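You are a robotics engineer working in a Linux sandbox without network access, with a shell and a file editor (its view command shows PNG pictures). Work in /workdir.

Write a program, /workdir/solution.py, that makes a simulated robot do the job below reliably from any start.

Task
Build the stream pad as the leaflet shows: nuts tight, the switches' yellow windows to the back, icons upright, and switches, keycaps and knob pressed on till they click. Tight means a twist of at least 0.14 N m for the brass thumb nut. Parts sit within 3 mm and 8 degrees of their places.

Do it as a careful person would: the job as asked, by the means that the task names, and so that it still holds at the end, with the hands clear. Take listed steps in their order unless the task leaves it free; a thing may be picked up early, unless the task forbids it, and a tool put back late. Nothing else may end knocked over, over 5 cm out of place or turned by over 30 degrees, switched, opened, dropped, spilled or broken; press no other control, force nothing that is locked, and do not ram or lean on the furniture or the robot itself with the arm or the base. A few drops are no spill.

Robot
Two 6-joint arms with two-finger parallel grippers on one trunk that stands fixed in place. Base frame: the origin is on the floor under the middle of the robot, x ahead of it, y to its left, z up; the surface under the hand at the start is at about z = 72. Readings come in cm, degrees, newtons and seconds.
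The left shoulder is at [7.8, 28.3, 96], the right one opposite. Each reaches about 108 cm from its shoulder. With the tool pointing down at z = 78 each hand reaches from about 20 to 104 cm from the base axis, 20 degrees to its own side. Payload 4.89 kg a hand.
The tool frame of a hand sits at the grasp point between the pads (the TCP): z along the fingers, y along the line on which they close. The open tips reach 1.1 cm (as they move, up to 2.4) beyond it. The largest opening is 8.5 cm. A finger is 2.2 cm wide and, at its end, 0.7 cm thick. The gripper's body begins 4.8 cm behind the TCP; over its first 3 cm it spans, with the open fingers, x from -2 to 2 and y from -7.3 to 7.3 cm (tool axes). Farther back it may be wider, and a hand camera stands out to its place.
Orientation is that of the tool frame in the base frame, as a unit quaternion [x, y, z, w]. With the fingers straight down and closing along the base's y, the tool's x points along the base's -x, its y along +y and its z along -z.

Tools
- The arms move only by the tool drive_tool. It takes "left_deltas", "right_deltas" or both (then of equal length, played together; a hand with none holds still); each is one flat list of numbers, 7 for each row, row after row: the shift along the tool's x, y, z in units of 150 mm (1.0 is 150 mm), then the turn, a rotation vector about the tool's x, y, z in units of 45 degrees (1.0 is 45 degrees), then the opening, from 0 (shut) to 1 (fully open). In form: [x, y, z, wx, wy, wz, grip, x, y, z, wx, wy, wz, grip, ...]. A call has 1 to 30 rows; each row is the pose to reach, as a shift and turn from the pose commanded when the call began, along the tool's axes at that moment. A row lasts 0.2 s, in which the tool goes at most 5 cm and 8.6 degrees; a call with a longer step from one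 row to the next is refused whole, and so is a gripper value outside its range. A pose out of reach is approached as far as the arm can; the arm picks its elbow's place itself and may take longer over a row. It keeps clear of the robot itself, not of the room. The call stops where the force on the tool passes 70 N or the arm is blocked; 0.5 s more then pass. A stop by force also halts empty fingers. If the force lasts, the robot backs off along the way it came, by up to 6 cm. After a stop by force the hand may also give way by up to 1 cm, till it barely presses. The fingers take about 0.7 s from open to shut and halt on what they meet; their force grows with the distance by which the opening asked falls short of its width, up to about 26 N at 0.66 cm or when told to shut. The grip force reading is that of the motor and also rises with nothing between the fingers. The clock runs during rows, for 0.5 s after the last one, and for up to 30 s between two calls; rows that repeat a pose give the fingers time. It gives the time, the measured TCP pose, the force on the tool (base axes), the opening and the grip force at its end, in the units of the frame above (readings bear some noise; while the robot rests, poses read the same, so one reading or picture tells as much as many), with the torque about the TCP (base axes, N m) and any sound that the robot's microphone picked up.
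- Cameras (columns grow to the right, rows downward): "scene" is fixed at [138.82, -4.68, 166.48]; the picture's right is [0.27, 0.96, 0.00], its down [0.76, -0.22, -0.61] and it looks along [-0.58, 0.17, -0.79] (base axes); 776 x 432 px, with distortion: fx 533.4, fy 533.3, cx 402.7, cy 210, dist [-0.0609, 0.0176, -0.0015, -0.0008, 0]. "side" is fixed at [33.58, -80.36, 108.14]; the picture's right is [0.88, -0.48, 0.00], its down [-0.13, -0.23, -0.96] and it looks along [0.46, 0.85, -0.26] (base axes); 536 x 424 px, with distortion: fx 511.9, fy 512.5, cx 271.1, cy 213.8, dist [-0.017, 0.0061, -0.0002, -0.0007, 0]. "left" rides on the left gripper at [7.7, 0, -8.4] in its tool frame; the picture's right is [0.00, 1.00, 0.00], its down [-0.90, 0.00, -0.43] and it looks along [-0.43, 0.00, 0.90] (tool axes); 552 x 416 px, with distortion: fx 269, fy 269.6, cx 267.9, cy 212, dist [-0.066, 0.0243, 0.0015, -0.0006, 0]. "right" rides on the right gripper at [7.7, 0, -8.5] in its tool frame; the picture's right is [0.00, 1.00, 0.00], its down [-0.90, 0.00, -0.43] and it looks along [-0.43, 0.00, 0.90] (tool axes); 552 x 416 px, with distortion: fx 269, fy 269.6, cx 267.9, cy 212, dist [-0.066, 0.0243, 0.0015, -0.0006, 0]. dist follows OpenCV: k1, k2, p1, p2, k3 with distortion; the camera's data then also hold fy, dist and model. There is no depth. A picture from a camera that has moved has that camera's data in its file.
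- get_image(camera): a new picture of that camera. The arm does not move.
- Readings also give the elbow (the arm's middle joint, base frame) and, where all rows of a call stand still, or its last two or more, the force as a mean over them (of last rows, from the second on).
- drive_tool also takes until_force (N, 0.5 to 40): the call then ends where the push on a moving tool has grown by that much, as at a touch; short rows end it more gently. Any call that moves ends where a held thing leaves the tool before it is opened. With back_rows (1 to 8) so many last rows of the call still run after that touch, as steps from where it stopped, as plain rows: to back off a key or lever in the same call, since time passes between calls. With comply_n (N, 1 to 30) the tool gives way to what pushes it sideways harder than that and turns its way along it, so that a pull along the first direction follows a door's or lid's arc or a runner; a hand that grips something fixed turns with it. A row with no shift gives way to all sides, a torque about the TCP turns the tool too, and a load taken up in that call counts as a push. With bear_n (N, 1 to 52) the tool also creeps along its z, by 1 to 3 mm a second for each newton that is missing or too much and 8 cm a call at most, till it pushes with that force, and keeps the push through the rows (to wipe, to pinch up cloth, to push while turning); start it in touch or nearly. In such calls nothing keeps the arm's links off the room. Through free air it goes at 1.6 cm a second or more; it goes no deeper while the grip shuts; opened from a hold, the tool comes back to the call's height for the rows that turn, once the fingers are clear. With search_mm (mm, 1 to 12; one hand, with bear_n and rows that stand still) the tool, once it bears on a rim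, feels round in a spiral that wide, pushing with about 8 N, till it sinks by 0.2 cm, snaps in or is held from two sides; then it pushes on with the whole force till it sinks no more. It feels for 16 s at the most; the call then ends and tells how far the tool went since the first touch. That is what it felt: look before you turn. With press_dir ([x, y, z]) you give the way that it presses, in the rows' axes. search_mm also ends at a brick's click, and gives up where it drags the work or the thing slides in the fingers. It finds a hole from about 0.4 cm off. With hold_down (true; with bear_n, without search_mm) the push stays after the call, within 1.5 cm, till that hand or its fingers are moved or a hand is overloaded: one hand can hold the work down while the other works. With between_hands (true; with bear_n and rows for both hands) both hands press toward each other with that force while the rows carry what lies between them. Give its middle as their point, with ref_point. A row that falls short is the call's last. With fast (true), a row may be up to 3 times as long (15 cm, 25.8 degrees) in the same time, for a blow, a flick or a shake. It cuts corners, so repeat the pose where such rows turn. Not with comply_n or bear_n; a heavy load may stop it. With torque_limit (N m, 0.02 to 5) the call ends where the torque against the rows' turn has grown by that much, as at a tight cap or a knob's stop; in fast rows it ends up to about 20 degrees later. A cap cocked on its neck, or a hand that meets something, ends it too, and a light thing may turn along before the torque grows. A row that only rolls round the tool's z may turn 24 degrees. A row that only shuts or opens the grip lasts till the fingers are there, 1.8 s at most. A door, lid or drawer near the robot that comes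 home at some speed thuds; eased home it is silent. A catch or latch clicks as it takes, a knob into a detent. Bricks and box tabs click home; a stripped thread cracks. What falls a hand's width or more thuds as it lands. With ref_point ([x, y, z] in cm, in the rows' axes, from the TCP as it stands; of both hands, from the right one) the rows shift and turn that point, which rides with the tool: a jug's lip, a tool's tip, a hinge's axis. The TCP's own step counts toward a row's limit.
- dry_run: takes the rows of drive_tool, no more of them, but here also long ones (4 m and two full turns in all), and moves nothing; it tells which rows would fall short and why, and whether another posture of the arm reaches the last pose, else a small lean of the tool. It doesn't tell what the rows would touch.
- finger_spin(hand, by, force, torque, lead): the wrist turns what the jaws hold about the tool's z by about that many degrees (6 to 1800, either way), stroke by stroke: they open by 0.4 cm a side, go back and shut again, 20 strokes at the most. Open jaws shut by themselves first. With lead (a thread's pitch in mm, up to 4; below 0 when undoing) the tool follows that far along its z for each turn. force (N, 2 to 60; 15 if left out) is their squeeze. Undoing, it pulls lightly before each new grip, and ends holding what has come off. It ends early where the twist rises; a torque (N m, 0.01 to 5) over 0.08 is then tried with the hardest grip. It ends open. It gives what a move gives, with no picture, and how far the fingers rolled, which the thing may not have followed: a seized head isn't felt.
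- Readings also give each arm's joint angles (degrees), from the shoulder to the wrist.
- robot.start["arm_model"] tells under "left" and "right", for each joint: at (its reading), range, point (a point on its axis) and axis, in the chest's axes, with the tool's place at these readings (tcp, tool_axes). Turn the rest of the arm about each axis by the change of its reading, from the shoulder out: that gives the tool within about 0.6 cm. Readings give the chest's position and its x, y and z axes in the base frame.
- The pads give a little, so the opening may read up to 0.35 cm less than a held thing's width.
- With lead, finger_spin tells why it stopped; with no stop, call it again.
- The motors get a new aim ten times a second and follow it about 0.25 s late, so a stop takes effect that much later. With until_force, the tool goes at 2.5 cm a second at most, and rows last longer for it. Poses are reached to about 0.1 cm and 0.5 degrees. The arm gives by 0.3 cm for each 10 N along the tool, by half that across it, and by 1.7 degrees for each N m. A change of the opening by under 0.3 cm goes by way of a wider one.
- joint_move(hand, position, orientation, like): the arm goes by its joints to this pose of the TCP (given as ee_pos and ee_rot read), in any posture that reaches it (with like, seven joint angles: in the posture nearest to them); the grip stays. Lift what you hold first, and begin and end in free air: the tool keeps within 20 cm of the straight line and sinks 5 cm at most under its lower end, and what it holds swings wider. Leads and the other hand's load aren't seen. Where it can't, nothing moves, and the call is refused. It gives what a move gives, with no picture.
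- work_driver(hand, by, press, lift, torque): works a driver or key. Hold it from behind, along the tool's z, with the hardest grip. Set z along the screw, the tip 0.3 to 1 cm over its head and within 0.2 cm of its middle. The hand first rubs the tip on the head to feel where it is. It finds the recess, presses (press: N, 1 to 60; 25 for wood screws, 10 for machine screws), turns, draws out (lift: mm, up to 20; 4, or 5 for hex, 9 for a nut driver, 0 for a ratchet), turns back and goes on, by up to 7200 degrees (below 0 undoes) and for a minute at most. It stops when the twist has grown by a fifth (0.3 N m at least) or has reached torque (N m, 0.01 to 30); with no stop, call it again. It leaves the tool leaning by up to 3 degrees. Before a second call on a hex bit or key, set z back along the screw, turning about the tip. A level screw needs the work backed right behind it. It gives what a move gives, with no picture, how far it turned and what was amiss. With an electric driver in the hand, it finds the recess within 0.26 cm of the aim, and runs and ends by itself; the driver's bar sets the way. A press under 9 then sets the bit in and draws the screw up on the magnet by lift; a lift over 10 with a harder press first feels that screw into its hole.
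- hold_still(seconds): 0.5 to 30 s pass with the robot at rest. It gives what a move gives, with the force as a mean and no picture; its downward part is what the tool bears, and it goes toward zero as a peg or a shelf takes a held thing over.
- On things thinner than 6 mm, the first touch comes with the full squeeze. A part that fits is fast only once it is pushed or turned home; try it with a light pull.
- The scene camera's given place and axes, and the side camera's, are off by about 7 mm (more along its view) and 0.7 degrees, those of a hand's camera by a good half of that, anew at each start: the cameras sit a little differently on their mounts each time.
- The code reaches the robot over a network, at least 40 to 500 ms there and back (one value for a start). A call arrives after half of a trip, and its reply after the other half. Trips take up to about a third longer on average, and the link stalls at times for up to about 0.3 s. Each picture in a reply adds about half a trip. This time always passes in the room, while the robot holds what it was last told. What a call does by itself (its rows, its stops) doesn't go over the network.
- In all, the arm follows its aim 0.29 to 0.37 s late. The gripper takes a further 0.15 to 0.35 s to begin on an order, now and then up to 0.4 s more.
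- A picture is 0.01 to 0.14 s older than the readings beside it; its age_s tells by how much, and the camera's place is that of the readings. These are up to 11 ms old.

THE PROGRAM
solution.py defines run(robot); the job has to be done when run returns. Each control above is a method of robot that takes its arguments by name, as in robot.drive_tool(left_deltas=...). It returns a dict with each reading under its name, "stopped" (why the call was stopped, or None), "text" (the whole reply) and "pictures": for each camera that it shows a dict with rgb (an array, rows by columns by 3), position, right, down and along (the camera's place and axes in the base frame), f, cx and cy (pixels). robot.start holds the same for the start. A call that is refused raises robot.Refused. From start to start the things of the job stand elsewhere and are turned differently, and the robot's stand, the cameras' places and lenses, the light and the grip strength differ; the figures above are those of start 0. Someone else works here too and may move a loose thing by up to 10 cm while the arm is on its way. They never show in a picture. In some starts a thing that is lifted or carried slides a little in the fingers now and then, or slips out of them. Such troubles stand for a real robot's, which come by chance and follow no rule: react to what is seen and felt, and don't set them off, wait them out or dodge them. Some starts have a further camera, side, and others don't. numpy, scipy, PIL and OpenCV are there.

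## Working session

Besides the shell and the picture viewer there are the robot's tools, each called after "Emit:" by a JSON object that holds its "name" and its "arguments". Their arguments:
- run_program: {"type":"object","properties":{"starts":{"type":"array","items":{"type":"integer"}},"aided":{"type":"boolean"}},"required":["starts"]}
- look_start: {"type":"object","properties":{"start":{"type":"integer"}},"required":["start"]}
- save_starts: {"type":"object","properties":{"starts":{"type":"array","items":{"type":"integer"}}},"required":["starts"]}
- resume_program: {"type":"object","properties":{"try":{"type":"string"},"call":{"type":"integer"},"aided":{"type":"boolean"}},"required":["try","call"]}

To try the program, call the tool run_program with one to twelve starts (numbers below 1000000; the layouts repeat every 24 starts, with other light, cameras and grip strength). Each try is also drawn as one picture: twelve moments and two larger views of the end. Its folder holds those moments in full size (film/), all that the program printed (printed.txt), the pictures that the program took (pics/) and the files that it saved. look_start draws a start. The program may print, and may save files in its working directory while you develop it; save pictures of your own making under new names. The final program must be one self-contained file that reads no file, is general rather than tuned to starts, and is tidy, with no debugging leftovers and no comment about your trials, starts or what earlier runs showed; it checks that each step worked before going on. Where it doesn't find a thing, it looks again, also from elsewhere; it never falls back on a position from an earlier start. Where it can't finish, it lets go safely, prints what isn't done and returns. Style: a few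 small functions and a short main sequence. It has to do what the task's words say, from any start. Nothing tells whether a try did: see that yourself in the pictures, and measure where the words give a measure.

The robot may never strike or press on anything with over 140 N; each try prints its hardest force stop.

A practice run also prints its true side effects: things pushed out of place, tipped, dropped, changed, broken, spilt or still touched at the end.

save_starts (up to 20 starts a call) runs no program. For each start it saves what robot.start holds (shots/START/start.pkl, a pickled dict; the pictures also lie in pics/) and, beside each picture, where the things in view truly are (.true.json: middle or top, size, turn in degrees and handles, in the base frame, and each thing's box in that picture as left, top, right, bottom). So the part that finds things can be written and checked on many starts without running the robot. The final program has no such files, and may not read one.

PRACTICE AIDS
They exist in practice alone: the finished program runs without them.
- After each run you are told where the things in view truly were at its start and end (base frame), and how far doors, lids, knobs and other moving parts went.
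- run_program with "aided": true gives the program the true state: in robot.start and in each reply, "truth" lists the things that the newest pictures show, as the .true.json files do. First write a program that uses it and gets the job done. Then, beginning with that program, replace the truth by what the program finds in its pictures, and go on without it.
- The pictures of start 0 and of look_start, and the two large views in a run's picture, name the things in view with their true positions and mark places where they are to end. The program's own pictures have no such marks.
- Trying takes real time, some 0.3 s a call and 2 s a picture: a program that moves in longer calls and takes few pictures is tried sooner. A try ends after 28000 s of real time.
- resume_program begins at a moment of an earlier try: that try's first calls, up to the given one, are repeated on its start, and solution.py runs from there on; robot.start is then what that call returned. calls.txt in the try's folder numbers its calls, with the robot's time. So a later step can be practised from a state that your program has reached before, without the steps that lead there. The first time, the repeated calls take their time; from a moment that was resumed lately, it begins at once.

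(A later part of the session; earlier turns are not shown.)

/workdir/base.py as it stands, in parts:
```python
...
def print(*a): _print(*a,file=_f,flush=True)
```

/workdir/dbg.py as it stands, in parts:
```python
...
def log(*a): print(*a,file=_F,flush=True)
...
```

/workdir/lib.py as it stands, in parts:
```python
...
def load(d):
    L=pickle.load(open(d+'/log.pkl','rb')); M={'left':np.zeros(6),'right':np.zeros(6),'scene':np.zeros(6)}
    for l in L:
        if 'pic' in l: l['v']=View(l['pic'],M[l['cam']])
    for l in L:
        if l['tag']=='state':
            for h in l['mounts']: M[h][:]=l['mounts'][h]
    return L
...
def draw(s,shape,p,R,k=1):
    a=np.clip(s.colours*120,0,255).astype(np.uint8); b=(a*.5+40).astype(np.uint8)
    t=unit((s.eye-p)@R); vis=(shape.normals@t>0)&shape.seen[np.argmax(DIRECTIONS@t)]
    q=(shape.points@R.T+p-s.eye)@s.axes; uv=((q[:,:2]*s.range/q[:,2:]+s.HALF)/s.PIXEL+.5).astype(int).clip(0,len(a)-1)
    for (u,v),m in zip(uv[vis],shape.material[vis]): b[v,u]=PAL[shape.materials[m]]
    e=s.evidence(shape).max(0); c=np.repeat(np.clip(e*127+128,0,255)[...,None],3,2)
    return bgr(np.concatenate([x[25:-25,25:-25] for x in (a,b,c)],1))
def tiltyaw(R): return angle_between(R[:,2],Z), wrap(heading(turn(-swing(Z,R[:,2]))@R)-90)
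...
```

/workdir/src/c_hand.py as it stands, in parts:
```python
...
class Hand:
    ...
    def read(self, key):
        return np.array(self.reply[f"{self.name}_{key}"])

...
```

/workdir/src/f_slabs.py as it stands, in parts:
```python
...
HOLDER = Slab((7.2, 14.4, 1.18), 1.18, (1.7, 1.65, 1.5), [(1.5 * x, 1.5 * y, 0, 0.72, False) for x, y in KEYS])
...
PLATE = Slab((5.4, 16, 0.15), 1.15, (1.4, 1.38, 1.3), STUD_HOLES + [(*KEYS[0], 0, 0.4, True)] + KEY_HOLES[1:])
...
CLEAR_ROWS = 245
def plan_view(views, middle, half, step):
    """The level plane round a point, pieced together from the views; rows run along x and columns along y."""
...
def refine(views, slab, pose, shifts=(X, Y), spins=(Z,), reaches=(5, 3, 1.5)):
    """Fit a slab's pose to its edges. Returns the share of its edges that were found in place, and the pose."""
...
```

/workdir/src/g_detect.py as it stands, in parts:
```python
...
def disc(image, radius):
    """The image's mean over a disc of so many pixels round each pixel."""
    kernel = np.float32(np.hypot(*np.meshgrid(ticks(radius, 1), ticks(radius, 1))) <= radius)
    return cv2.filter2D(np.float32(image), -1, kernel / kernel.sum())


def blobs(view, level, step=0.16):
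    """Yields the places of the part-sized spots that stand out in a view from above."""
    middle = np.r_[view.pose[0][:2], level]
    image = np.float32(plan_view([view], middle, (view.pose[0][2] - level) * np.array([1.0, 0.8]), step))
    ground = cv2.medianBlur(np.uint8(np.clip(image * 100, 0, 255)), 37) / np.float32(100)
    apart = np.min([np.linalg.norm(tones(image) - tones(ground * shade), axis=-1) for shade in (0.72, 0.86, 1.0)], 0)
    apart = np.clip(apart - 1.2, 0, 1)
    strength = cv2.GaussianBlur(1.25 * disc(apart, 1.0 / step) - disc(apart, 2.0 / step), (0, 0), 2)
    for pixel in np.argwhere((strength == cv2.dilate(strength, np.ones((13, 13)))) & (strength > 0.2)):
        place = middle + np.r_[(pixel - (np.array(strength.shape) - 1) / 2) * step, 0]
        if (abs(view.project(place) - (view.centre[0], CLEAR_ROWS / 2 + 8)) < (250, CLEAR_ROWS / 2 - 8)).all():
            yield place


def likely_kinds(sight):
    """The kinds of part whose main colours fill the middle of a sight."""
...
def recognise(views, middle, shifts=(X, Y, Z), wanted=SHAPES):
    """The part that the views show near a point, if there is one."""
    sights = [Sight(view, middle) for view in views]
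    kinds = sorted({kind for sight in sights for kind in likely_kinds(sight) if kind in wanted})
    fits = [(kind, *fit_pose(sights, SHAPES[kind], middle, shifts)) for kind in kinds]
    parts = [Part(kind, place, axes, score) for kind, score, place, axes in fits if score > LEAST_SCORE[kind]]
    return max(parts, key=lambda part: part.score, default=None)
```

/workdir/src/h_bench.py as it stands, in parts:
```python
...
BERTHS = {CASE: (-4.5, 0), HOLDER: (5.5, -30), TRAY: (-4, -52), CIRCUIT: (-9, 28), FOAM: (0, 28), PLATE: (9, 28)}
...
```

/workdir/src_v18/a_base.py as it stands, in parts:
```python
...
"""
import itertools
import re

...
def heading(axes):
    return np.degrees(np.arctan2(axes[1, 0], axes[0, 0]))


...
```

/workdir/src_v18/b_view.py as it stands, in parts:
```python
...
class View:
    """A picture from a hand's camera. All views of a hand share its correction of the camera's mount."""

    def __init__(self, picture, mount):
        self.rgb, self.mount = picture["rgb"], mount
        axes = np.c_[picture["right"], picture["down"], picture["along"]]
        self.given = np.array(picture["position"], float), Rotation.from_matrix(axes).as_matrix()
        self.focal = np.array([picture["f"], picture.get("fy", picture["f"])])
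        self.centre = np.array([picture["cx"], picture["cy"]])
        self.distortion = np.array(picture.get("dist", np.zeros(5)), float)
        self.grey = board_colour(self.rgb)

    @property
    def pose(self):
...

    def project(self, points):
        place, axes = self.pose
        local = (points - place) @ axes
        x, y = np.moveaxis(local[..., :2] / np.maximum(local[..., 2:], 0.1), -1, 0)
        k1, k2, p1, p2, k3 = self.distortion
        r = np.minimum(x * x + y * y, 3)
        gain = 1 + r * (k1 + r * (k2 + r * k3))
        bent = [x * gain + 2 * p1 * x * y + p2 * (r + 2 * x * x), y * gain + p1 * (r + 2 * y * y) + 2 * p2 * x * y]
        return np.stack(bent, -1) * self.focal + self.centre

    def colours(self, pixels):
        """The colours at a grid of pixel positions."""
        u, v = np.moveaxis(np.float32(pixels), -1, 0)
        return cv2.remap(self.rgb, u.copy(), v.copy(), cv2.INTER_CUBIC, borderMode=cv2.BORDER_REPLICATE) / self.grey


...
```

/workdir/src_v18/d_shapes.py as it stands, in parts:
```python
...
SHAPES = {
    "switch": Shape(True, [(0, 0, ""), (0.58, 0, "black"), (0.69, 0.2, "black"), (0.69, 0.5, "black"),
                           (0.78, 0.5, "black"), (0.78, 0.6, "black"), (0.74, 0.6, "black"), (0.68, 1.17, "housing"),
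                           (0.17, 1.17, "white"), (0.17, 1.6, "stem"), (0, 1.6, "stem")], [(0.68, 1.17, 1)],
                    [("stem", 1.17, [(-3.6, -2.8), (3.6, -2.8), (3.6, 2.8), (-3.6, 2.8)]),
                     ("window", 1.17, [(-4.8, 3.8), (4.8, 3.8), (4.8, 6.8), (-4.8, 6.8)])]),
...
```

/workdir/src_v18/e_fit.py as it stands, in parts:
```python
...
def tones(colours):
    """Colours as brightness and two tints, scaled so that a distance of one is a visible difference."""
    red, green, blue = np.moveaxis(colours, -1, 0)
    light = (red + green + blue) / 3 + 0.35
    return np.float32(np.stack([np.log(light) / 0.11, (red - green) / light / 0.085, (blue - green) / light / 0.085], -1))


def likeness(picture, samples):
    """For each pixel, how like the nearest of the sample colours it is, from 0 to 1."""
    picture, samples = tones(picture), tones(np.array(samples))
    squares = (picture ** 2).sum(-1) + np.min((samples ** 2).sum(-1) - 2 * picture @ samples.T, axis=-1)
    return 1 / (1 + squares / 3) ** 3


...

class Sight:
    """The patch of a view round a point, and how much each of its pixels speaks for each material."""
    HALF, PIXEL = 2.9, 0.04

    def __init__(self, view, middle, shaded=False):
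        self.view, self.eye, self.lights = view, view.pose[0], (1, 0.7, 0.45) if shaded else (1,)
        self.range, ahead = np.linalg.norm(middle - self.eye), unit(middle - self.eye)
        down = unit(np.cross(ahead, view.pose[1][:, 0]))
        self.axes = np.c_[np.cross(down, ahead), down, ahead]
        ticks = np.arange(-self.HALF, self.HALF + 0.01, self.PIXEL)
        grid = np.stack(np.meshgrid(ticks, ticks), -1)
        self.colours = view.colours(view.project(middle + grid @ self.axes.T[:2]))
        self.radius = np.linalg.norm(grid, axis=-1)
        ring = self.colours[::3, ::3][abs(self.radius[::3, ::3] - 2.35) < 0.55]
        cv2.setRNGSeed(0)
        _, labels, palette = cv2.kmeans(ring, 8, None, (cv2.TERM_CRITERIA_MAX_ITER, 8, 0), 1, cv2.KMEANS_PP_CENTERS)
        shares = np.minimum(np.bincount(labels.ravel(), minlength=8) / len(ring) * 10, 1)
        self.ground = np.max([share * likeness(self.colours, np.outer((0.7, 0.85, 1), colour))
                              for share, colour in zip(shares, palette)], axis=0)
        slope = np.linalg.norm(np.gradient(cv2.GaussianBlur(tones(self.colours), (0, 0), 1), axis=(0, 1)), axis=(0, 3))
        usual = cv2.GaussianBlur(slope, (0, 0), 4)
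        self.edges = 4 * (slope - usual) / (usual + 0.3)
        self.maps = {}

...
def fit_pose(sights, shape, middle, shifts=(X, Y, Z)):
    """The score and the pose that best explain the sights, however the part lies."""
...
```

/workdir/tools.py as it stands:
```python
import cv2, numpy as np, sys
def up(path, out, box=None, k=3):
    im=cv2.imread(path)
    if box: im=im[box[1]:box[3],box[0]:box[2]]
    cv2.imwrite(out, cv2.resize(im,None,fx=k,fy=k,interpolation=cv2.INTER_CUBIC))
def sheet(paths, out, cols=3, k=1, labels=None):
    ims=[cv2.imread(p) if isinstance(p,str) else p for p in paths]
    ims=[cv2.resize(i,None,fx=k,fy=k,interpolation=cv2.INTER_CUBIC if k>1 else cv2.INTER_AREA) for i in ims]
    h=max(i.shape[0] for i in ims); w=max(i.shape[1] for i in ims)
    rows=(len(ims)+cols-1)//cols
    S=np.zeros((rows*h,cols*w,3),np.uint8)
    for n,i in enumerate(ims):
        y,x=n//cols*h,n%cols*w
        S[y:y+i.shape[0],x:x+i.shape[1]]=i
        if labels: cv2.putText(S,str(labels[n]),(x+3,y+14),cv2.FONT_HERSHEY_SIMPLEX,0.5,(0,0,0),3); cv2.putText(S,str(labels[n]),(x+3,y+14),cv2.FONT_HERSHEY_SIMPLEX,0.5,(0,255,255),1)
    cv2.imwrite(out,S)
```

View /workdir/tmp/a.png

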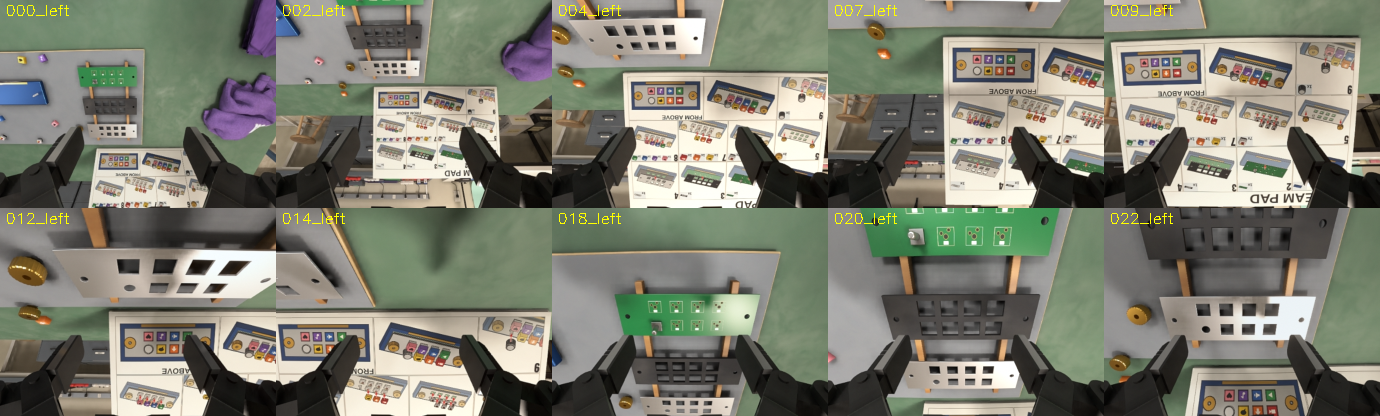

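```bash
cd /workdir && python3 -c "
import cv2,glob,numpy as np
a=cv2.imread('runs/003_start0/pics/009_left.png')[::-1,::-1][:350]; b=cv2.imread('runs/003_start0/pics/007_left.png')[::-1,::-1][:350,:340]
cv2.imwrite('tmp/a.png',cv2.resize(np.hstack([a,b]),None,fx=1.8,fy=1.8,interpolation=cv2.INTER_CUBIC))"
```

```text
(no output)
```

View /workdir/tmp/a.png

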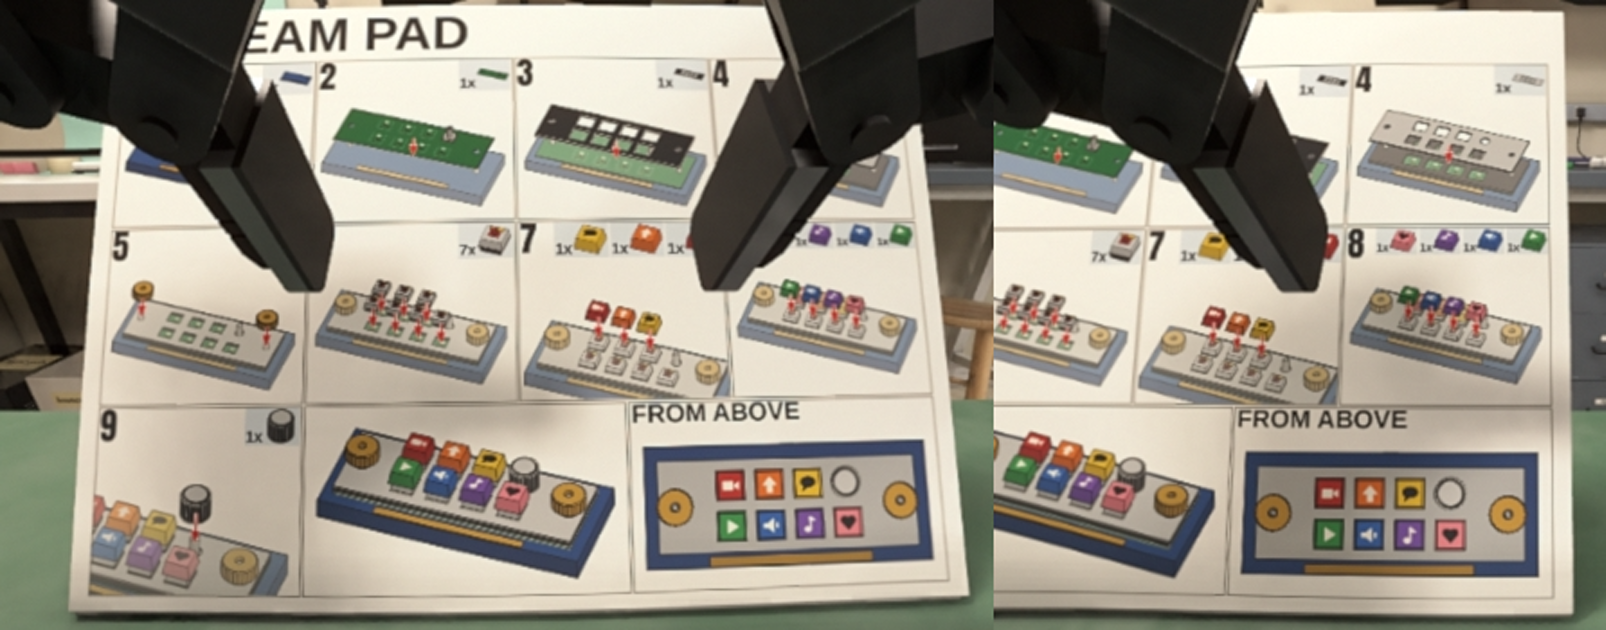

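```bash
cd /workdir && cat > t27.py <<'E'
import cv2,glob,numpy as np,json
ims=[]
for s in range(24):
    f=f'shots/{s}/pics/000_left.png'
    fs=glob.glob(f'shots/{s}/pics/*left.png') or glob.glob(f'shots/{s}/*left.png')
    im=cv2.imread(fs[0])[::-1,::-1]
    c=im[0:150,120:440].copy(); cv2.putText(c,str(s),(3,14),0,.5,(0,255,255),2); ims.append(c)
cv2.imwrite('tmp/a.png',np.vstack([np.hstack(ims[i:i+5]+[ims[0]*0]*(5-len(ims[i:i+5]))) for i in range(0,24,5)]))
E
python3 t27.py
```

```text
(no output)
```

View /workdir/tmp/a.png

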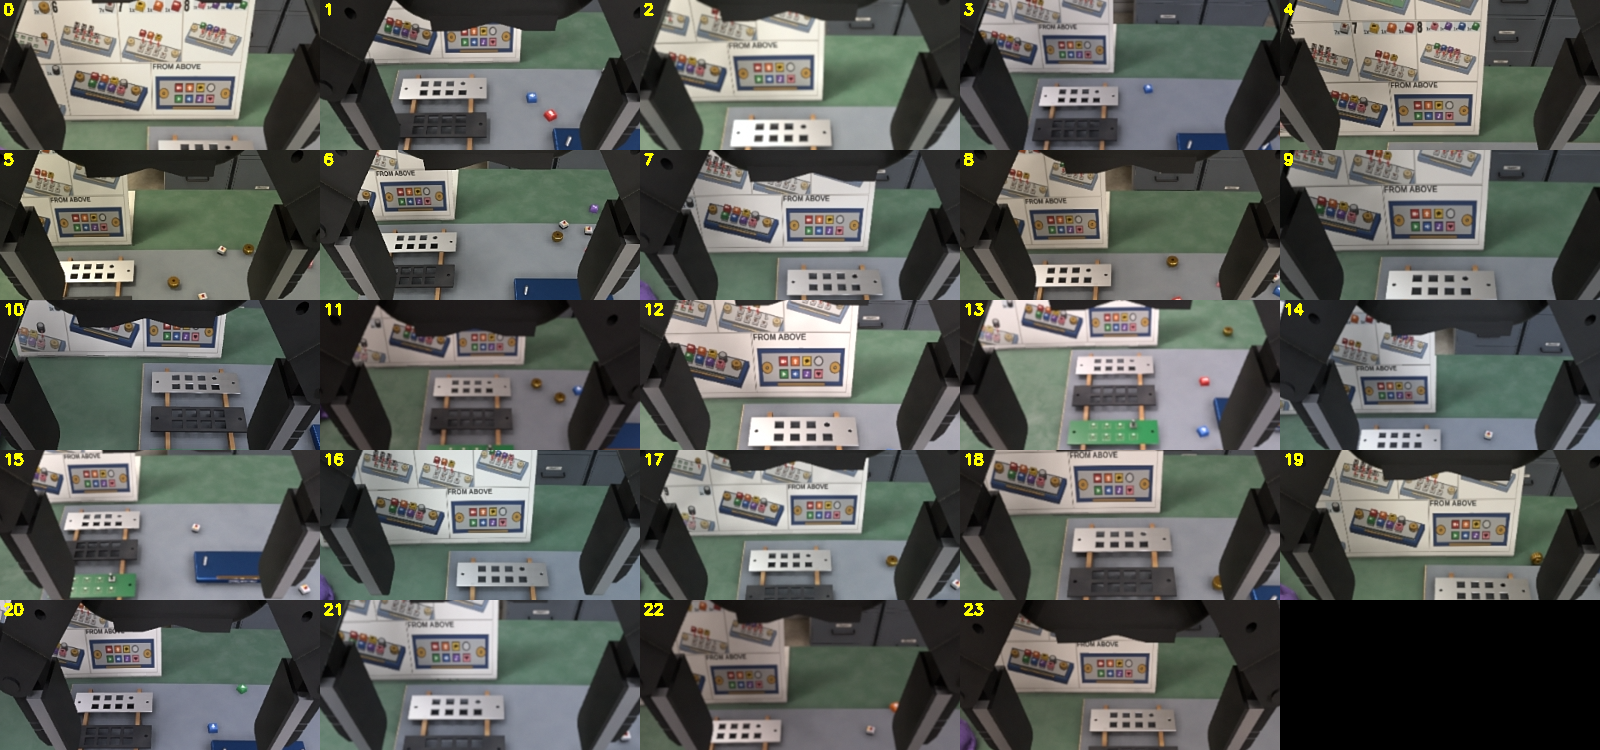

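```bash
cd /workdir && export OMP_NUM_THREADS=1 && cat > t28.py <<'E'
from lib import *
for s in range(1,13):
    L=load(f'runs/019_start{s}'); c=[l for l in L if l['tag']=='check'][0]; P=c['poses']
    pics=[l for l in L if l['tag']=='pic' and l['n']<=c['n']]
    R=[l['v'] for l in pics if l['cam']=='right'][-6:]; Lf=[l['v'] for l in pics if l['cam']=='left'][-6:]
    out=[]
    for V,slab,n in ((R,HOLDER,'HOLDER'),(Lf,PLATE,'PLATE')):
        sh,(p,a)=refine(V,slab,P[n],(X,Y,Z),(Z,),(12,6,3,1.5)); b=p-a@(*BERTHS[slab],slab.rise); out.append((round(sh,2),b,round(heading(a),2)))
    print(s,P['BOARD'][0],round(heading(P['BOARD'][1]),2),*out[0],*out[1])
    del L
E
python3 t28.py; grep -a 'wall' runs/019_start*/log.txt; for s in 3 9; do grep -a '=====\|! height\|pressed' runs/019_start$s/log.txt | cut -c1-70 | tr '\n' ' ' | sed 's/! =====/\n/g'; done
```

```text
1 [80.66 11.56 72.88] -0.22 0.98 [80.73 11.7  72.87] -0.32 0.94 [80.64 11.49 72.89] 0.02
2 [80.63  1.51 72.84] 0.03 0.98 [81.1   1.79 72.86] -0.8 0.96 [80.66  1.51 72.83] -0.14
3 [85.65 -3.64 72.87] 0.2 0.97 [85.47 -3.52 72.87] 0.41 0.98 [85.46 -3.58 72.87] -0.4
4 [75.79  6.48 72.83] 0.13 0.97 [75.56  6.74 72.85] 0.3 0.96 [75.96  6.46 72.81] 0.39
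5 [75.57 -3.42 72.85] -0.04 0.98 [75.57 -3.25 72.86] 0.08 0.98 [75.49 -3.38 72.84] -0.36
6 [80.64  1.37 72.89] 0.21 0.96 [80.46  1.53 72.91] 0.38 0.98 [80.8   1.43 72.88] 0.26
7 [75.67 -3.65 72.85] 0.09 0.95 [75.19 -3.51 72.86] 0.89 0.99 [75.8  -3.62 72.85] 0.31
8 [75.75  6.34 72.84] -0.16 0.98 [75.65  6.55 72.88] -0.03 0.98 [75.52  6.45 72.8 ] -0.19
9 [81.59  1.35 72.86] -0.15 0.94 [80.67  1.54 72.88] -0.06 0.33 [81.15  1.49 72.84] -0.55
10 [80.69  6.35 72.85] -0.0 0.98 [80.59  6.56 72.88] 0.14 0.96 [80.37  6.5  72.83] -0.62
11 [80.76  6.5  72.85] -0.01 0.99 [80.69  6.72 72.85] 0.03 0.98 [80.43  6.59 72.86] -0.65
12 [75.62 -3.43 72.84] -0.04 0.98 [75.58 -3.23 72.85] 0.12 0.98 [75.63 -3.43 72.83] -0.18
runs/019_start1/log.txt:! wall 417 cpu 21
runs/019_start10/log.txt:! wall 415 cpu 22
runs/019_start11/log.txt:! wall 431 cpu 23
runs/019_start12/log.txt:! wall 449 cpu 19
runs/019_start2/log.txt:! wall 4925 cpu 724
runs/019_start3/log.txt:! wall 2810 cpu 44
runs/019_start4/log.txt:! wall 372 cpu 23
runs/019_start5/log.txt:! wall 489 cpu 23
runs/019_start6/log.txt:! wall 394 cpu 20
runs/019_start7/log.txt:! wall 408 cpu 21
runs/019_start8/log.txt:! wall 443 cpu 21
runs/019_start9/log.txt:! wall 2755 cpu 67
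! height [-0.04  0.04  0.21] ! height [0.05 0.01 0.26] ! height [ 0.05 -0.    0.17] 
 nut (0, 7) ! height [-0.01  0.06  0.5 ] [] 
 nut (0, -7) ! height [ 0.09 -0.03  1.26] [] ! height [-0.14  0.01  0.43] [] 
 switch (1.2, -1.2) ! height [0.01 0.06 0.01] ['snap'] 
 switch (1.2, 1.2) ! height [-0.02 -0.05 -0.  ] ['snap'] 
 switch (1.2, 3.6) ! height [-0.02  0.03  0.01] ['snap'] 
 switch (-1.2, -3.6) ! height [0.   0.02 0.02] ['snap'] 
 switch (-1.2, -1.2) ! height [-0.    0.03 -0.01] ['snap'] 
 switch (-1.2, 1.2) ! height [ 0.05 -0.03 -0.  ] ['snap'] 
 switch (-1.2, 3.6) ! height [ 0.01  0.02 -0.01] ['snap'] 
 yellow (1.2, -1.2) ! height [-0.    0.02  0.01] ['snap'] 
 orange (1.2, 1.2) ! height [-0.01 -0.01 -0.02] ['snap'] 
 red (1.2, 3.6) ! height [-0.01 -0.03 -0.03] ['snap'] 
 pink (-1.2, -3.6) ! height [-0.02  0.01 -0.03] ['snap'] 
 purple (-1.2, -1.2) ! height [-0.02  0.01 -0.02] ['snap'] 
 blue (-1.2, 1.2) ! height [-0.02 -0.06  0.02] ['snap'] 
 green (-1.2, 3.6) ! height [-0.01  0.02 -0.03] ['snap'] 
 knob (1.2, -3.6) ! height [-0.12  0.01  0.41] [] ! pressed knob [ 0.12 -0.05  0.02] ['snap'] ! pressed green [0.14 0.07 0.03] [] ! pressed blue [0.05 0.02 0.03] [] ! pressed purple [-0.13  0.12  0.04] [] ! pressed pink [0.03 0.04 0.02] [] ! pressed red [-0.02 -0.07  0.04] [] ! pressed orange [-0.02  0.08  0.02] [] ! pressed yellow [-0.01 -0.02  0.05] [] ! height [-0.05  0.06  1.87] ! height [-0.52  0.01  0.29] ! height [ 0.03 -0.    1.59] ! height [-0.9  -0.02  0.17] ! height [ 0.07 -0.01  0.23] 
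 nut (0, 7) ! height [-0.01  0.02  1.16] [] ! height [-0.49 -0.06  0.44] [] 
 nut (0, -7) ! height [-0.02 -0.02  0.47] [] 
 switch (1.2, -1.2) ! height [-0.03  0.01  0.02] ['snap'] 
 switch (1.2, 1.2) ! height [ 0.01  0.03 -0.  ] ['snap'] 
 switch (1.2, 3.6) ! height [-0.01 -0.02  0.01] ['snap'] 
 switch (-1.2, -3.6) ! height [-0.    0.01  0.03] ['snap'] 
 switch (-1.2, -1.2) ! height [-0.08 -0.04  0.  ] ['snap'] 
 switch (-1.2, 1.2) ! height [-0.08 -0.02 -0.03] ['snap'] 
 switch (-1.2, 3.6) ! height [ 0.01 -0.04  0.02] ['snap'] 
 yellow (1.2, -1.2) ! height [ 0.03 -0.02 -0.02] ['snap'] 
 orange (1.2, 1.2) ! height [ 0.02  0.   -0.02] ['snap'] 
 red (1.2, 3.6) ! height [ 0.04 -0.01  0.07] ['snap'] 
 pink (-1.2, -3.6) ! height [ 0.02  0.01 -0.03] ['snap'] 
 purple (-1.2, -1.2) ! height [-0.01  0.   -0.  ] ['snap'] 
 blue (-1.2, 1.2) ! height [-0.01 -0.   -0.01] ['snap'] 
 green (-1.2, 3.6) ! height [ 0.02 -0.01  0.  ] ['snap'] 
 knob (1.2, -3.6) ! height [ 0.09 -0.03  0.44] [] ! pressed knob [ 0.01 -0.04  0.03] ['snap'] ! pressed green [-0.05  0.08  0.03] [] ! pressed blue [-0.03  0.03  0.02] [] ! pressed purple [0.09 0.07 0.04] [] ! pressed pink [ 0.03 -0.05  0.02] [] ! pressed red [0.06 0.05 0.01] [] ! pressed orange [-0.   -0.08  0.01] [] ! pressed yellow [-0.07  0.13  0.02] [] 
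```

```bash
cd /workdir && cp -r src src_v19 && cat t26.py && python3 - <<'E'
import re
def sub(f,a,b):
    s=open(f).read(); assert s.count(a)==1,(f,a,s.count(a)); open(f,'w').write(s.replace(a,b))
sub('src/b_view.py','''    """A picture from a hand's camera. All views of a hand share its correction of the camera's mount."""

    def __init__(self, picture, mount):
        self.rgb, self.mount = picture["rgb"], mount
''','''    """A picture from a hand's camera, perhaps paired with one taken before from the same place.

    All views of a hand share its correction of the camera's mount.
    """

    def __init__(self, picture, mount):
        self.rgb, self.mount, self.before = picture["rgb"], mount, None
''')
sub('src/b_view.py','''    def project(self, points):''','''    def carried(self, was, now):
        """The view as if its camera had gone along with a thing from one pose to another."""
        view, motion = copy.copy(self), now[1] @ was[1].T
        view.given, view.before = (now[0] + motion @ (self.given[0] - was[0]), motion @ self.given[1]), None
        return view

    def project(self, points):''')
sub('src/a_base.py','import itertools\n','import copy\nimport itertools\n')
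sub('src/e_fit.py','''class Sight:''','''def like_common(picture, samples):
    """For each pixel, how like one of the commonest colours among the samples it is, in light or shade."""
    cv2.setRNGSeed(0)
    _, labels, palette = cv2.kmeans(samples, 8, None, (cv2.TERM_CRITERIA_MAX_ITER, 8, 0), 1, cv2.KMEANS_PP_CENTERS)
    shares = np.minimum(np.bincount(labels.ravel(), minlength=8) / len(samples) * 10, 1)
    return np.max([share * likeness(picture, np.outer((0.7, 0.85, 1), colour))
                   for share, colour in zip(shares, palette)], axis=0)


def like_before(picture, before, slack):
    """For each pixel, how like the bare board it is, or like what was within so many pixels of it before."""
    now, then, window = tones(picture), tones(before), np.ones((2 * slack + 1,) * 2)
    squares = ((now - np.clip(now, cv2.erode(then, window) - (2, 0, 0), cv2.dilate(then, window))) ** 2).sum(-1)
    return np.maximum(1 / (1 + squares / 3) ** 3, likeness(picture, np.outer(np.arange(0.7, 1.2, 0.1), (1, 1, 1))))


class Sight:''')
sub('src/e_fit.py','''        self.colours = view.colours(view.project(middle + grid @ self.axes.T[:2]))
        self.radius = np.linalg.norm(grid, axis=-1)
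        ring = self.colours[::3, ::3][abs(self.radius[::3, ::3] - 2.35) < 0.55]
        cv2.setRNGSeed(0)
        _, labels, palette = cv2.kmeans(ring, 8, None, (cv2.TERM_CRITERIA_MAX_ITER, 8, 0), 1, cv2.KMEANS_PP_CENTERS)
        shares = np.minimum(np.bincount(labels.ravel(), minlength=8) / len(ring) * 10, 1)
        self.ground = np.max([share * likeness(self.colours, np.outer((0.7, 0.85, 1), colour))
                              for share, colour in zip(shares, palette)], axis=0)
''','''        points, self.radius = middle + grid @ self.axes.T[:2], np.linalg.norm(grid, axis=-1)
        self.colours = view.colours(view.project(points))
        if view.before:
            self.ground = like_before(self.colours, view.before.colours(view.before.project(points)), 1)
        else:
            self.ground = like_common(self.colours, self.colours[::3, ::3][abs(self.radius[::3, ::3] - 2.35) < 0.55])
''')
sub('src/g_detect.py','''def blobs(view, level, step=0.16):''','''def peaks(strength, least, step):
    """Yields the pixels at which a plan has its peaks, and how far each is from the plan's middle."""
    for pixel in np.argwhere((strength == cv2.dilate(strength, np.ones((13, 13)))) & (strength > least)):
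        yield tuple(pixel), np.r_[(pixel - (np.array(strength.shape) - 1) / 2) * step, 0]


def newcomers(views, middle, step=0.12):
    """Yields the places round a point at which the paired views show a part-sized thing that wasn't there before."""
    middles = middle + np.outer((-0.9, 0.2, 1.3, 2.4), Z)
    changes = [np.mean([1 - like_before(*(plan_view([v], point, (9, 14), step) for v in (view, view.before)), 1)
                        for view in views], axis=0) for point in middles]
    strengths = np.array([cv2.GaussianBlur(disc(change ** 2, 0.8 / step), (0, 0), 2) for change in changes])
    for pixel, offset in peaks(strengths.max(0), 0.15, step):
        log("! change", middles[strengths.argmax(0)[pixel]] + offset, round(strengths.max(0)[pixel], 2))
        yield middles[strengths.argmax(0)[pixel]] + offset


def blobs(view, level, step=0.16):''')
sub('src/g_detect.py','''    for pixel in np.argwhere((strength == cv2.dilate(strength, np.ones((13, 13)))) & (strength > 0.2)):
        place = middle + np.r_[(pixel - (np.array(strength.shape) - 1) / 2) * step, 0]
        if (abs(view.project(place) - (view.centre[0], CLEAR_ROWS / 2 + 8)) < (250, CLEAR_ROWS / 2 - 8)).all():
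            yield place
''','''    for _, offset in peaks(strength, 0.2, step):
        if (abs(view.project(middle + offset) - (view.centre[0], CLEAR_ROWS / 2 + 8)) < (250, CLEAR_ROWS / 2 - 8)).all():
            yield middle + offset
''')
E
echo 'def log(*a): print(*a)
def keep(*a,**k): pass' >> lib.py
```

```text
from lib import *
L=load('runs/019_start2'); Q={l['n']:l['v'] for l in L if l['tag']=='pic'}
ns=[n for n in Q if 209<n<240]; print(ns)
pickle.dump({n:(l['pic'],l['v'].mount) for l in L if l['tag']=='pic' for n in [l['n']] if n in ns},open('tmp/drop2.pkl','wb'))
def crop(v,p,h=70):
    u,w=np.int32(v.project(p)); a=np.pad(v.rgb,((h,h),(h,h),(0,0))); return bgr(a[w:w+2*h,u:u+2*h])
sheet([crop(Q[n],np.array([78,-7.3,74])) for n in ns[:2]+ns[-2:]],'tmp/a.png',4,2.5)
```

```bash
cd /workdir && export OMP_NUM_THREADS=1 && cat > t29.py <<'E'
from lib import *
D=pickle.load(open('tmp/drop2.pkl','rb')); V={n:View(*D[n]) for n in D}; print(list(V))
views=[V[235],V[237]]
for v,b in zip(views,(V[212],V[214])): v.before=b
mid=np.array([76.15,1.5,74.45]); t=time.time()
ims=[]
for p in newcomers(views,mid):
    print(time.time()-t); part=recognise(views,p); print(part and (part.kind,part.place,part.score,tiltyaw(part.axes)),time.time()-t)
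    if part: ims+=[draw(Sight(v,p),part.shape,part.place,part.axes) for v in views]
c=[1-like_before(*(plan_view([v],mid,(9,14),.12) for v in (view,view.before)),1) for view in views]
print(c[0].shape)
a=np.hstack([np.repeat(x[...,None]*255,3,2) for x in c]).astype(np.uint8)
b=np.vstack(ims); out=np.zeros((max(len(a),len(b)),a.shape[1]+b.shape[1],3),np.uint8); out[:len(a),:a.shape[1]]=a; out[:len(b),a.shape[1]:]=b
cv2.imwrite('tmp/a.png',cv2.resize(out,None,fx=2,fy=2))
E
python3 t29.py; python3 - <<'E'
import sys; sys.path.insert(0,'/workdir')
import pickle
L=pickle.load(open('/workdir/runs/019_start2/log.pkl','rb'))
for l in L:
    if l['tag']=='pic' and l['n']==237:
        t=l['truth']; t=t['things'] if isinstance(t,dict) else t
        print([x for x in t if abs(x['centre'][0]-78.7)<1 and abs(x['centre'][1]+8.3)<1])
E
```

```text
[212, 214, 217, 219, 222, 235, 237]
! change [78.79 -8.7  73.55] 0.59
0.07435250282287598
None 0.5447838306427002
(151, 233)
[{'name': 'hot swap switch', 'centre': [78.7, -8.3, 73.8], 'size': [1.6, 1.6, 1.6], 'yaw': 161.0, 'tilt': 68, 'foot_top_z': [72.7, 74.8]}]Traceback (most recent call last):
  File "/workdir/t29.py", line 13, in <module>
    b=np.vstack(ims); out=np.zeros((max(len(a),len(b)),a.shape[1]+b.shape[1],3),np.uint8); out[:len(a),:a.shape[1]]=a; out[:len(b),a.shape[1]:]=b
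    return _nx.concatenate(arrs, 0, dtype=dtype, casting=casting)
           ~~~~~~~~~~~~~~~^^^^^^^^^^^^^^^^^^^^^^^^^^^^^^^^^^^^^^^
ValueError: need at least one array to concatenate
```

View /workdir/tmp/a.png

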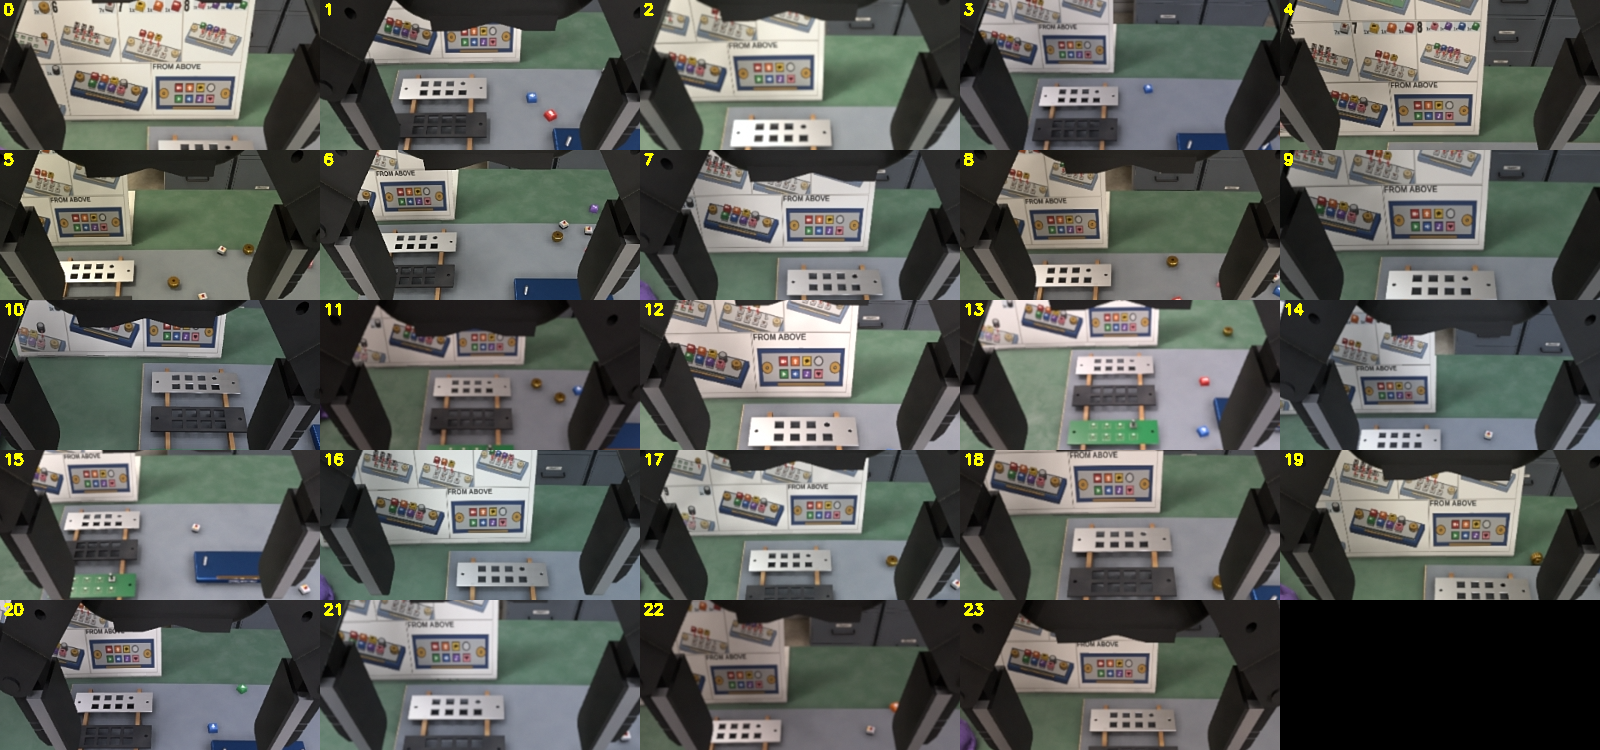

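```bash
cd /workdir && export OMP_NUM_THREADS=1 && cat > t29.py <<'E'
from lib import *
D=pickle.load(open('tmp/drop2.pkl','rb')); V={n:View(*D[n]) for n in D}; print(list(V))
views=[V[235],V[237]]
for v,b in zip(views,(V[212],V[214])): v.before=b
mid=np.array([76.15,1.5,74.45]); t=time.time()
ims=[]
for p in newcomers(views,mid):
  for shaded in (False,True):
    S=[Sight(v,p,shaded) for v in views]; print([likely_kinds(s) for s in S])
    sc,pl,ax=fit_pose(S,SHAPES['switch'],p); print(sc,pl,tiltyaw(ax),ax[:,2])
    ims+=[draw(s,SHAPES['switch'],pl,ax) for s in S]
c=[1-like_before(*(plan_view([v],mid,(9,14),.12) for v in (view,view.before)),1) for view in views]
a=np.vstack([np.repeat(x[...,None]*255,3,2) for x in c]).astype(np.uint8)
b=np.vstack(ims); out=np.zeros((max(len(a),len(b)),a.shape[1]+b.shape[1],3),np.uint8); out[:len(a),:a.shape[1]]=a; out[:len(b),a.shape[1]:]=b
cv2.imwrite('tmp/a.png',cv2.resize(out,None,fx=2,fy=2))
E
python3 t29.py
```

```text
[212, 214, 217, 219, 222, 235, 237]
! change [78.79 -8.7  73.55] 0.59
[['switch'], ['switch', 'knob']]
0.2895724 [78.64 -8.5  73.8 ] (np.float64(94.80218561569703), np.float64(110.65653858332053)) [ 0.61  0.79 -0.08]
[['switch'], ['switch', 'knob']]
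0.93757594 [78.71 -8.42 73.67] (np.float64(40.61194107001391), np.float64(-15.12878232679094)) [0.13 0.64 0.76]
```

View /workdir/tmp/a.png

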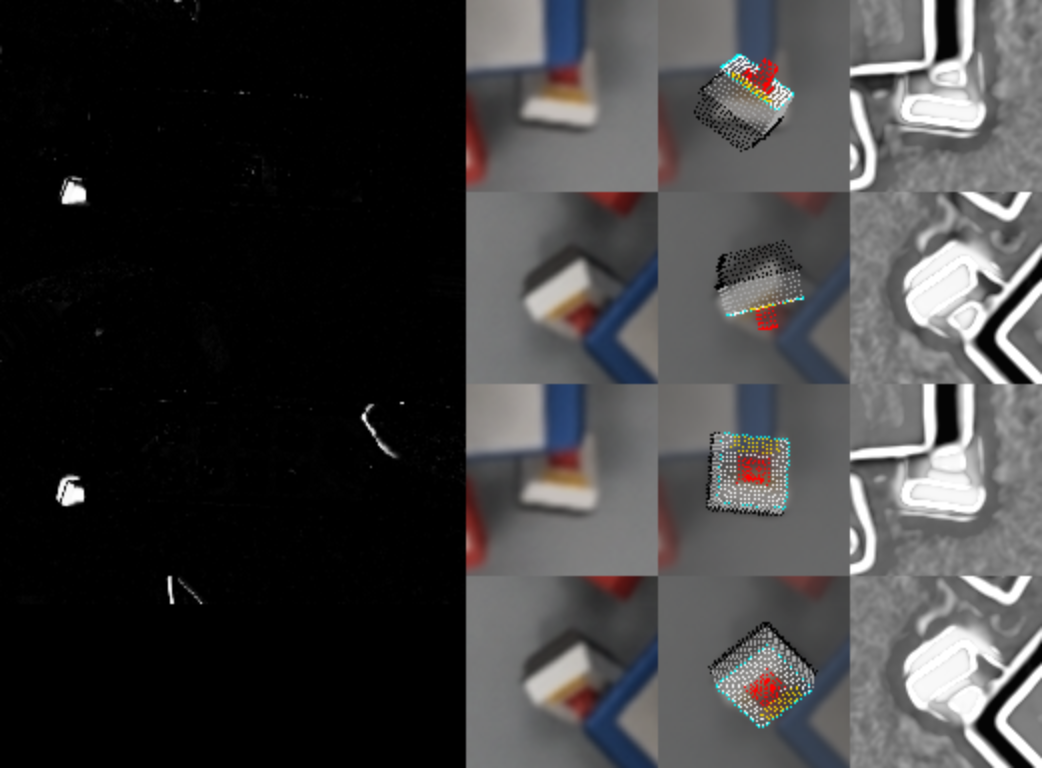

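```bash
cd /workdir && df -h . | tail -1; ls runs/019_start2/pics | sed -n '120,126p'; grep -a 'heard' runs/019_start3/log.txt | head -3; python3 - <<'E'
import pickle,cv2,numpy as np
D=pickle.load(open('tmp/drop2.pkl','rb')); p=D[212][0]; print({k:(v if k!='rgb' else v.shape) for k,v in p.items()})
print(abs(cv2.imread('runs/019_start2/pics/212_left.png')[...,::-1].astype(int)-p['rgb']).max())
E
ls runs/021_start2/pics | head -4; grep -a 'touched' runs/02*/log.txt; ps aux | head -20
```

```text
/dev/vda        252G  4.5G   77G   6% /
1052_left.png
1054_left.json
1054_left.png
1056_left.json
1056_left.png
1059_left.json
1059_left.png
252 ! r t706 {'until_force': 7} [82.41 -4.73 77.76] F [ 0.6  0.5 -0.4] w 1.42 STOP heard: snap
273 ! r t738 {'until_force': 7} [82.39 -2.36 77.74] F [-0.5  0.7 -0.1] w 1.45 STOP heard: snap
295 ! r t770 {'until_force': 7} [82.41  0.07 77.74] F [-2.2 -0.5 -0.6] w 1.38 STOP heard: snap
{'position': array([76.97,  5.93, 92.88]), 'right': array([ 0.985 , -0.1725, -0.0019]), 'down': array([-0.1672, -0.9568,  0.2378]), 'along': array([-0.0428, -0.2339, -0.9714]), 'f': 269.0, 'cx': 267.9, 'cy': 212.0, 'fy': 269.6, 'dist': array([-0.066 ,  0.0243,  0.0015, -0.0006,  0.    ]), 'model': 'radial', 'age_s': 0.078, 'rgb': (416, 552, 3)}
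530_right.json
530_right.png
532_right.json
532_right.png
runs/021_start2/log.txt:! touched False [-0.06 -0.01  0.44] closing [0.07 1.   0.01]
USER       PID %CPU %MEM    VSZ   RSS TTY      STAT START   TIME COMMAND
root         1  0.2  0.3  65428 13328 ?        S<Ll Dec22   1:17 /process_api --firecracker-init --addr 0.0.0.0:2024 --max-ws-buffer-size 32768 --block-local-connections --log-vsock-port 5002 --control-vsock-port 5001 --listen-vsock-port 2024 --tcp-readiness-only --auth-required
root         2  0.0  0.0      0     0 ?        S    Dec22   0:00 [kthreadd]
root         3  0.0  0.0      0     0 ?        S    Dec22   0:00 [pool_workqueue_release]
root         4  0.0  0.0      0     0 ?        I<   Dec22   0:00 [kworker/R-rcu_gp]
root         5  0.0  0.0      0     0 ?        I<   Dec22   0:00 [kworker/R-sync_wq]
root         6  0.0  0.0      0     0 ?        I<   Dec22   0:00 [kworker/R-kvfree_rcu_reclaim]
root         7  0.0  0.0      0     0 ?        I<   Dec22   0:00 [kworker/R-slub_flushwq]
root         8  0.0  0.0      0     0 ?        I<   Dec22   0:00 [kworker/R-netns]
root        10  0.0  0.0      0     0 ?        I<   Dec22   0:00 [kworker/0:0H-kblockd]
root        12  0.0  0.0      0     0 ?        I    Dec22   0:00 [kworker/u8:0-events_unbound]
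root        13  0.0  0.0      0     0 ?        I<   Dec22   0:00 [kworker/R-mm_percpu_wq]
root        14  0.0  0.0      0     0 ?        S    Dec22   0:00 [ksoftirqd/0]
root        15  0.0  0.0      0     0 ?        I    Dec22   0:02 [rcu_preempt]
root        16  0.0  0.0      0     0 ?        S    Dec22   0:00 [rcu_exp_par_gp_kthread_worker/0]
root        17  0.0  0.0      0     0 ?        S    Dec22   0:00 [rcu_exp_gp_kthread_worker]
root        18  0.0  0.0      0     0 ?        S    Dec22   0:00 [migration/0]
root        19  0.0  0.0      0     0 ?        I<   Dec22   0:00 [kworker/R-vmap_drain]
root        20  0.0  0.0      0     0 ?        I<   Dec22   0:00 [kworker/R-vmap_drain_helpers]
root        21  0.0  0.0      0     0 ?        S    Dec22   0:00 [cpuhp/0][ WARN:0@0.008] global loadsave.cpp:275 findDecoder imread_('runs/019_start2/pics/212_left.png'): can't open/read file: check file path/integrity
Traceback (most recent call last):
  File "<stdin>", line 3, in <module>
TypeError: 'NoneType' object is not subscriptable
```

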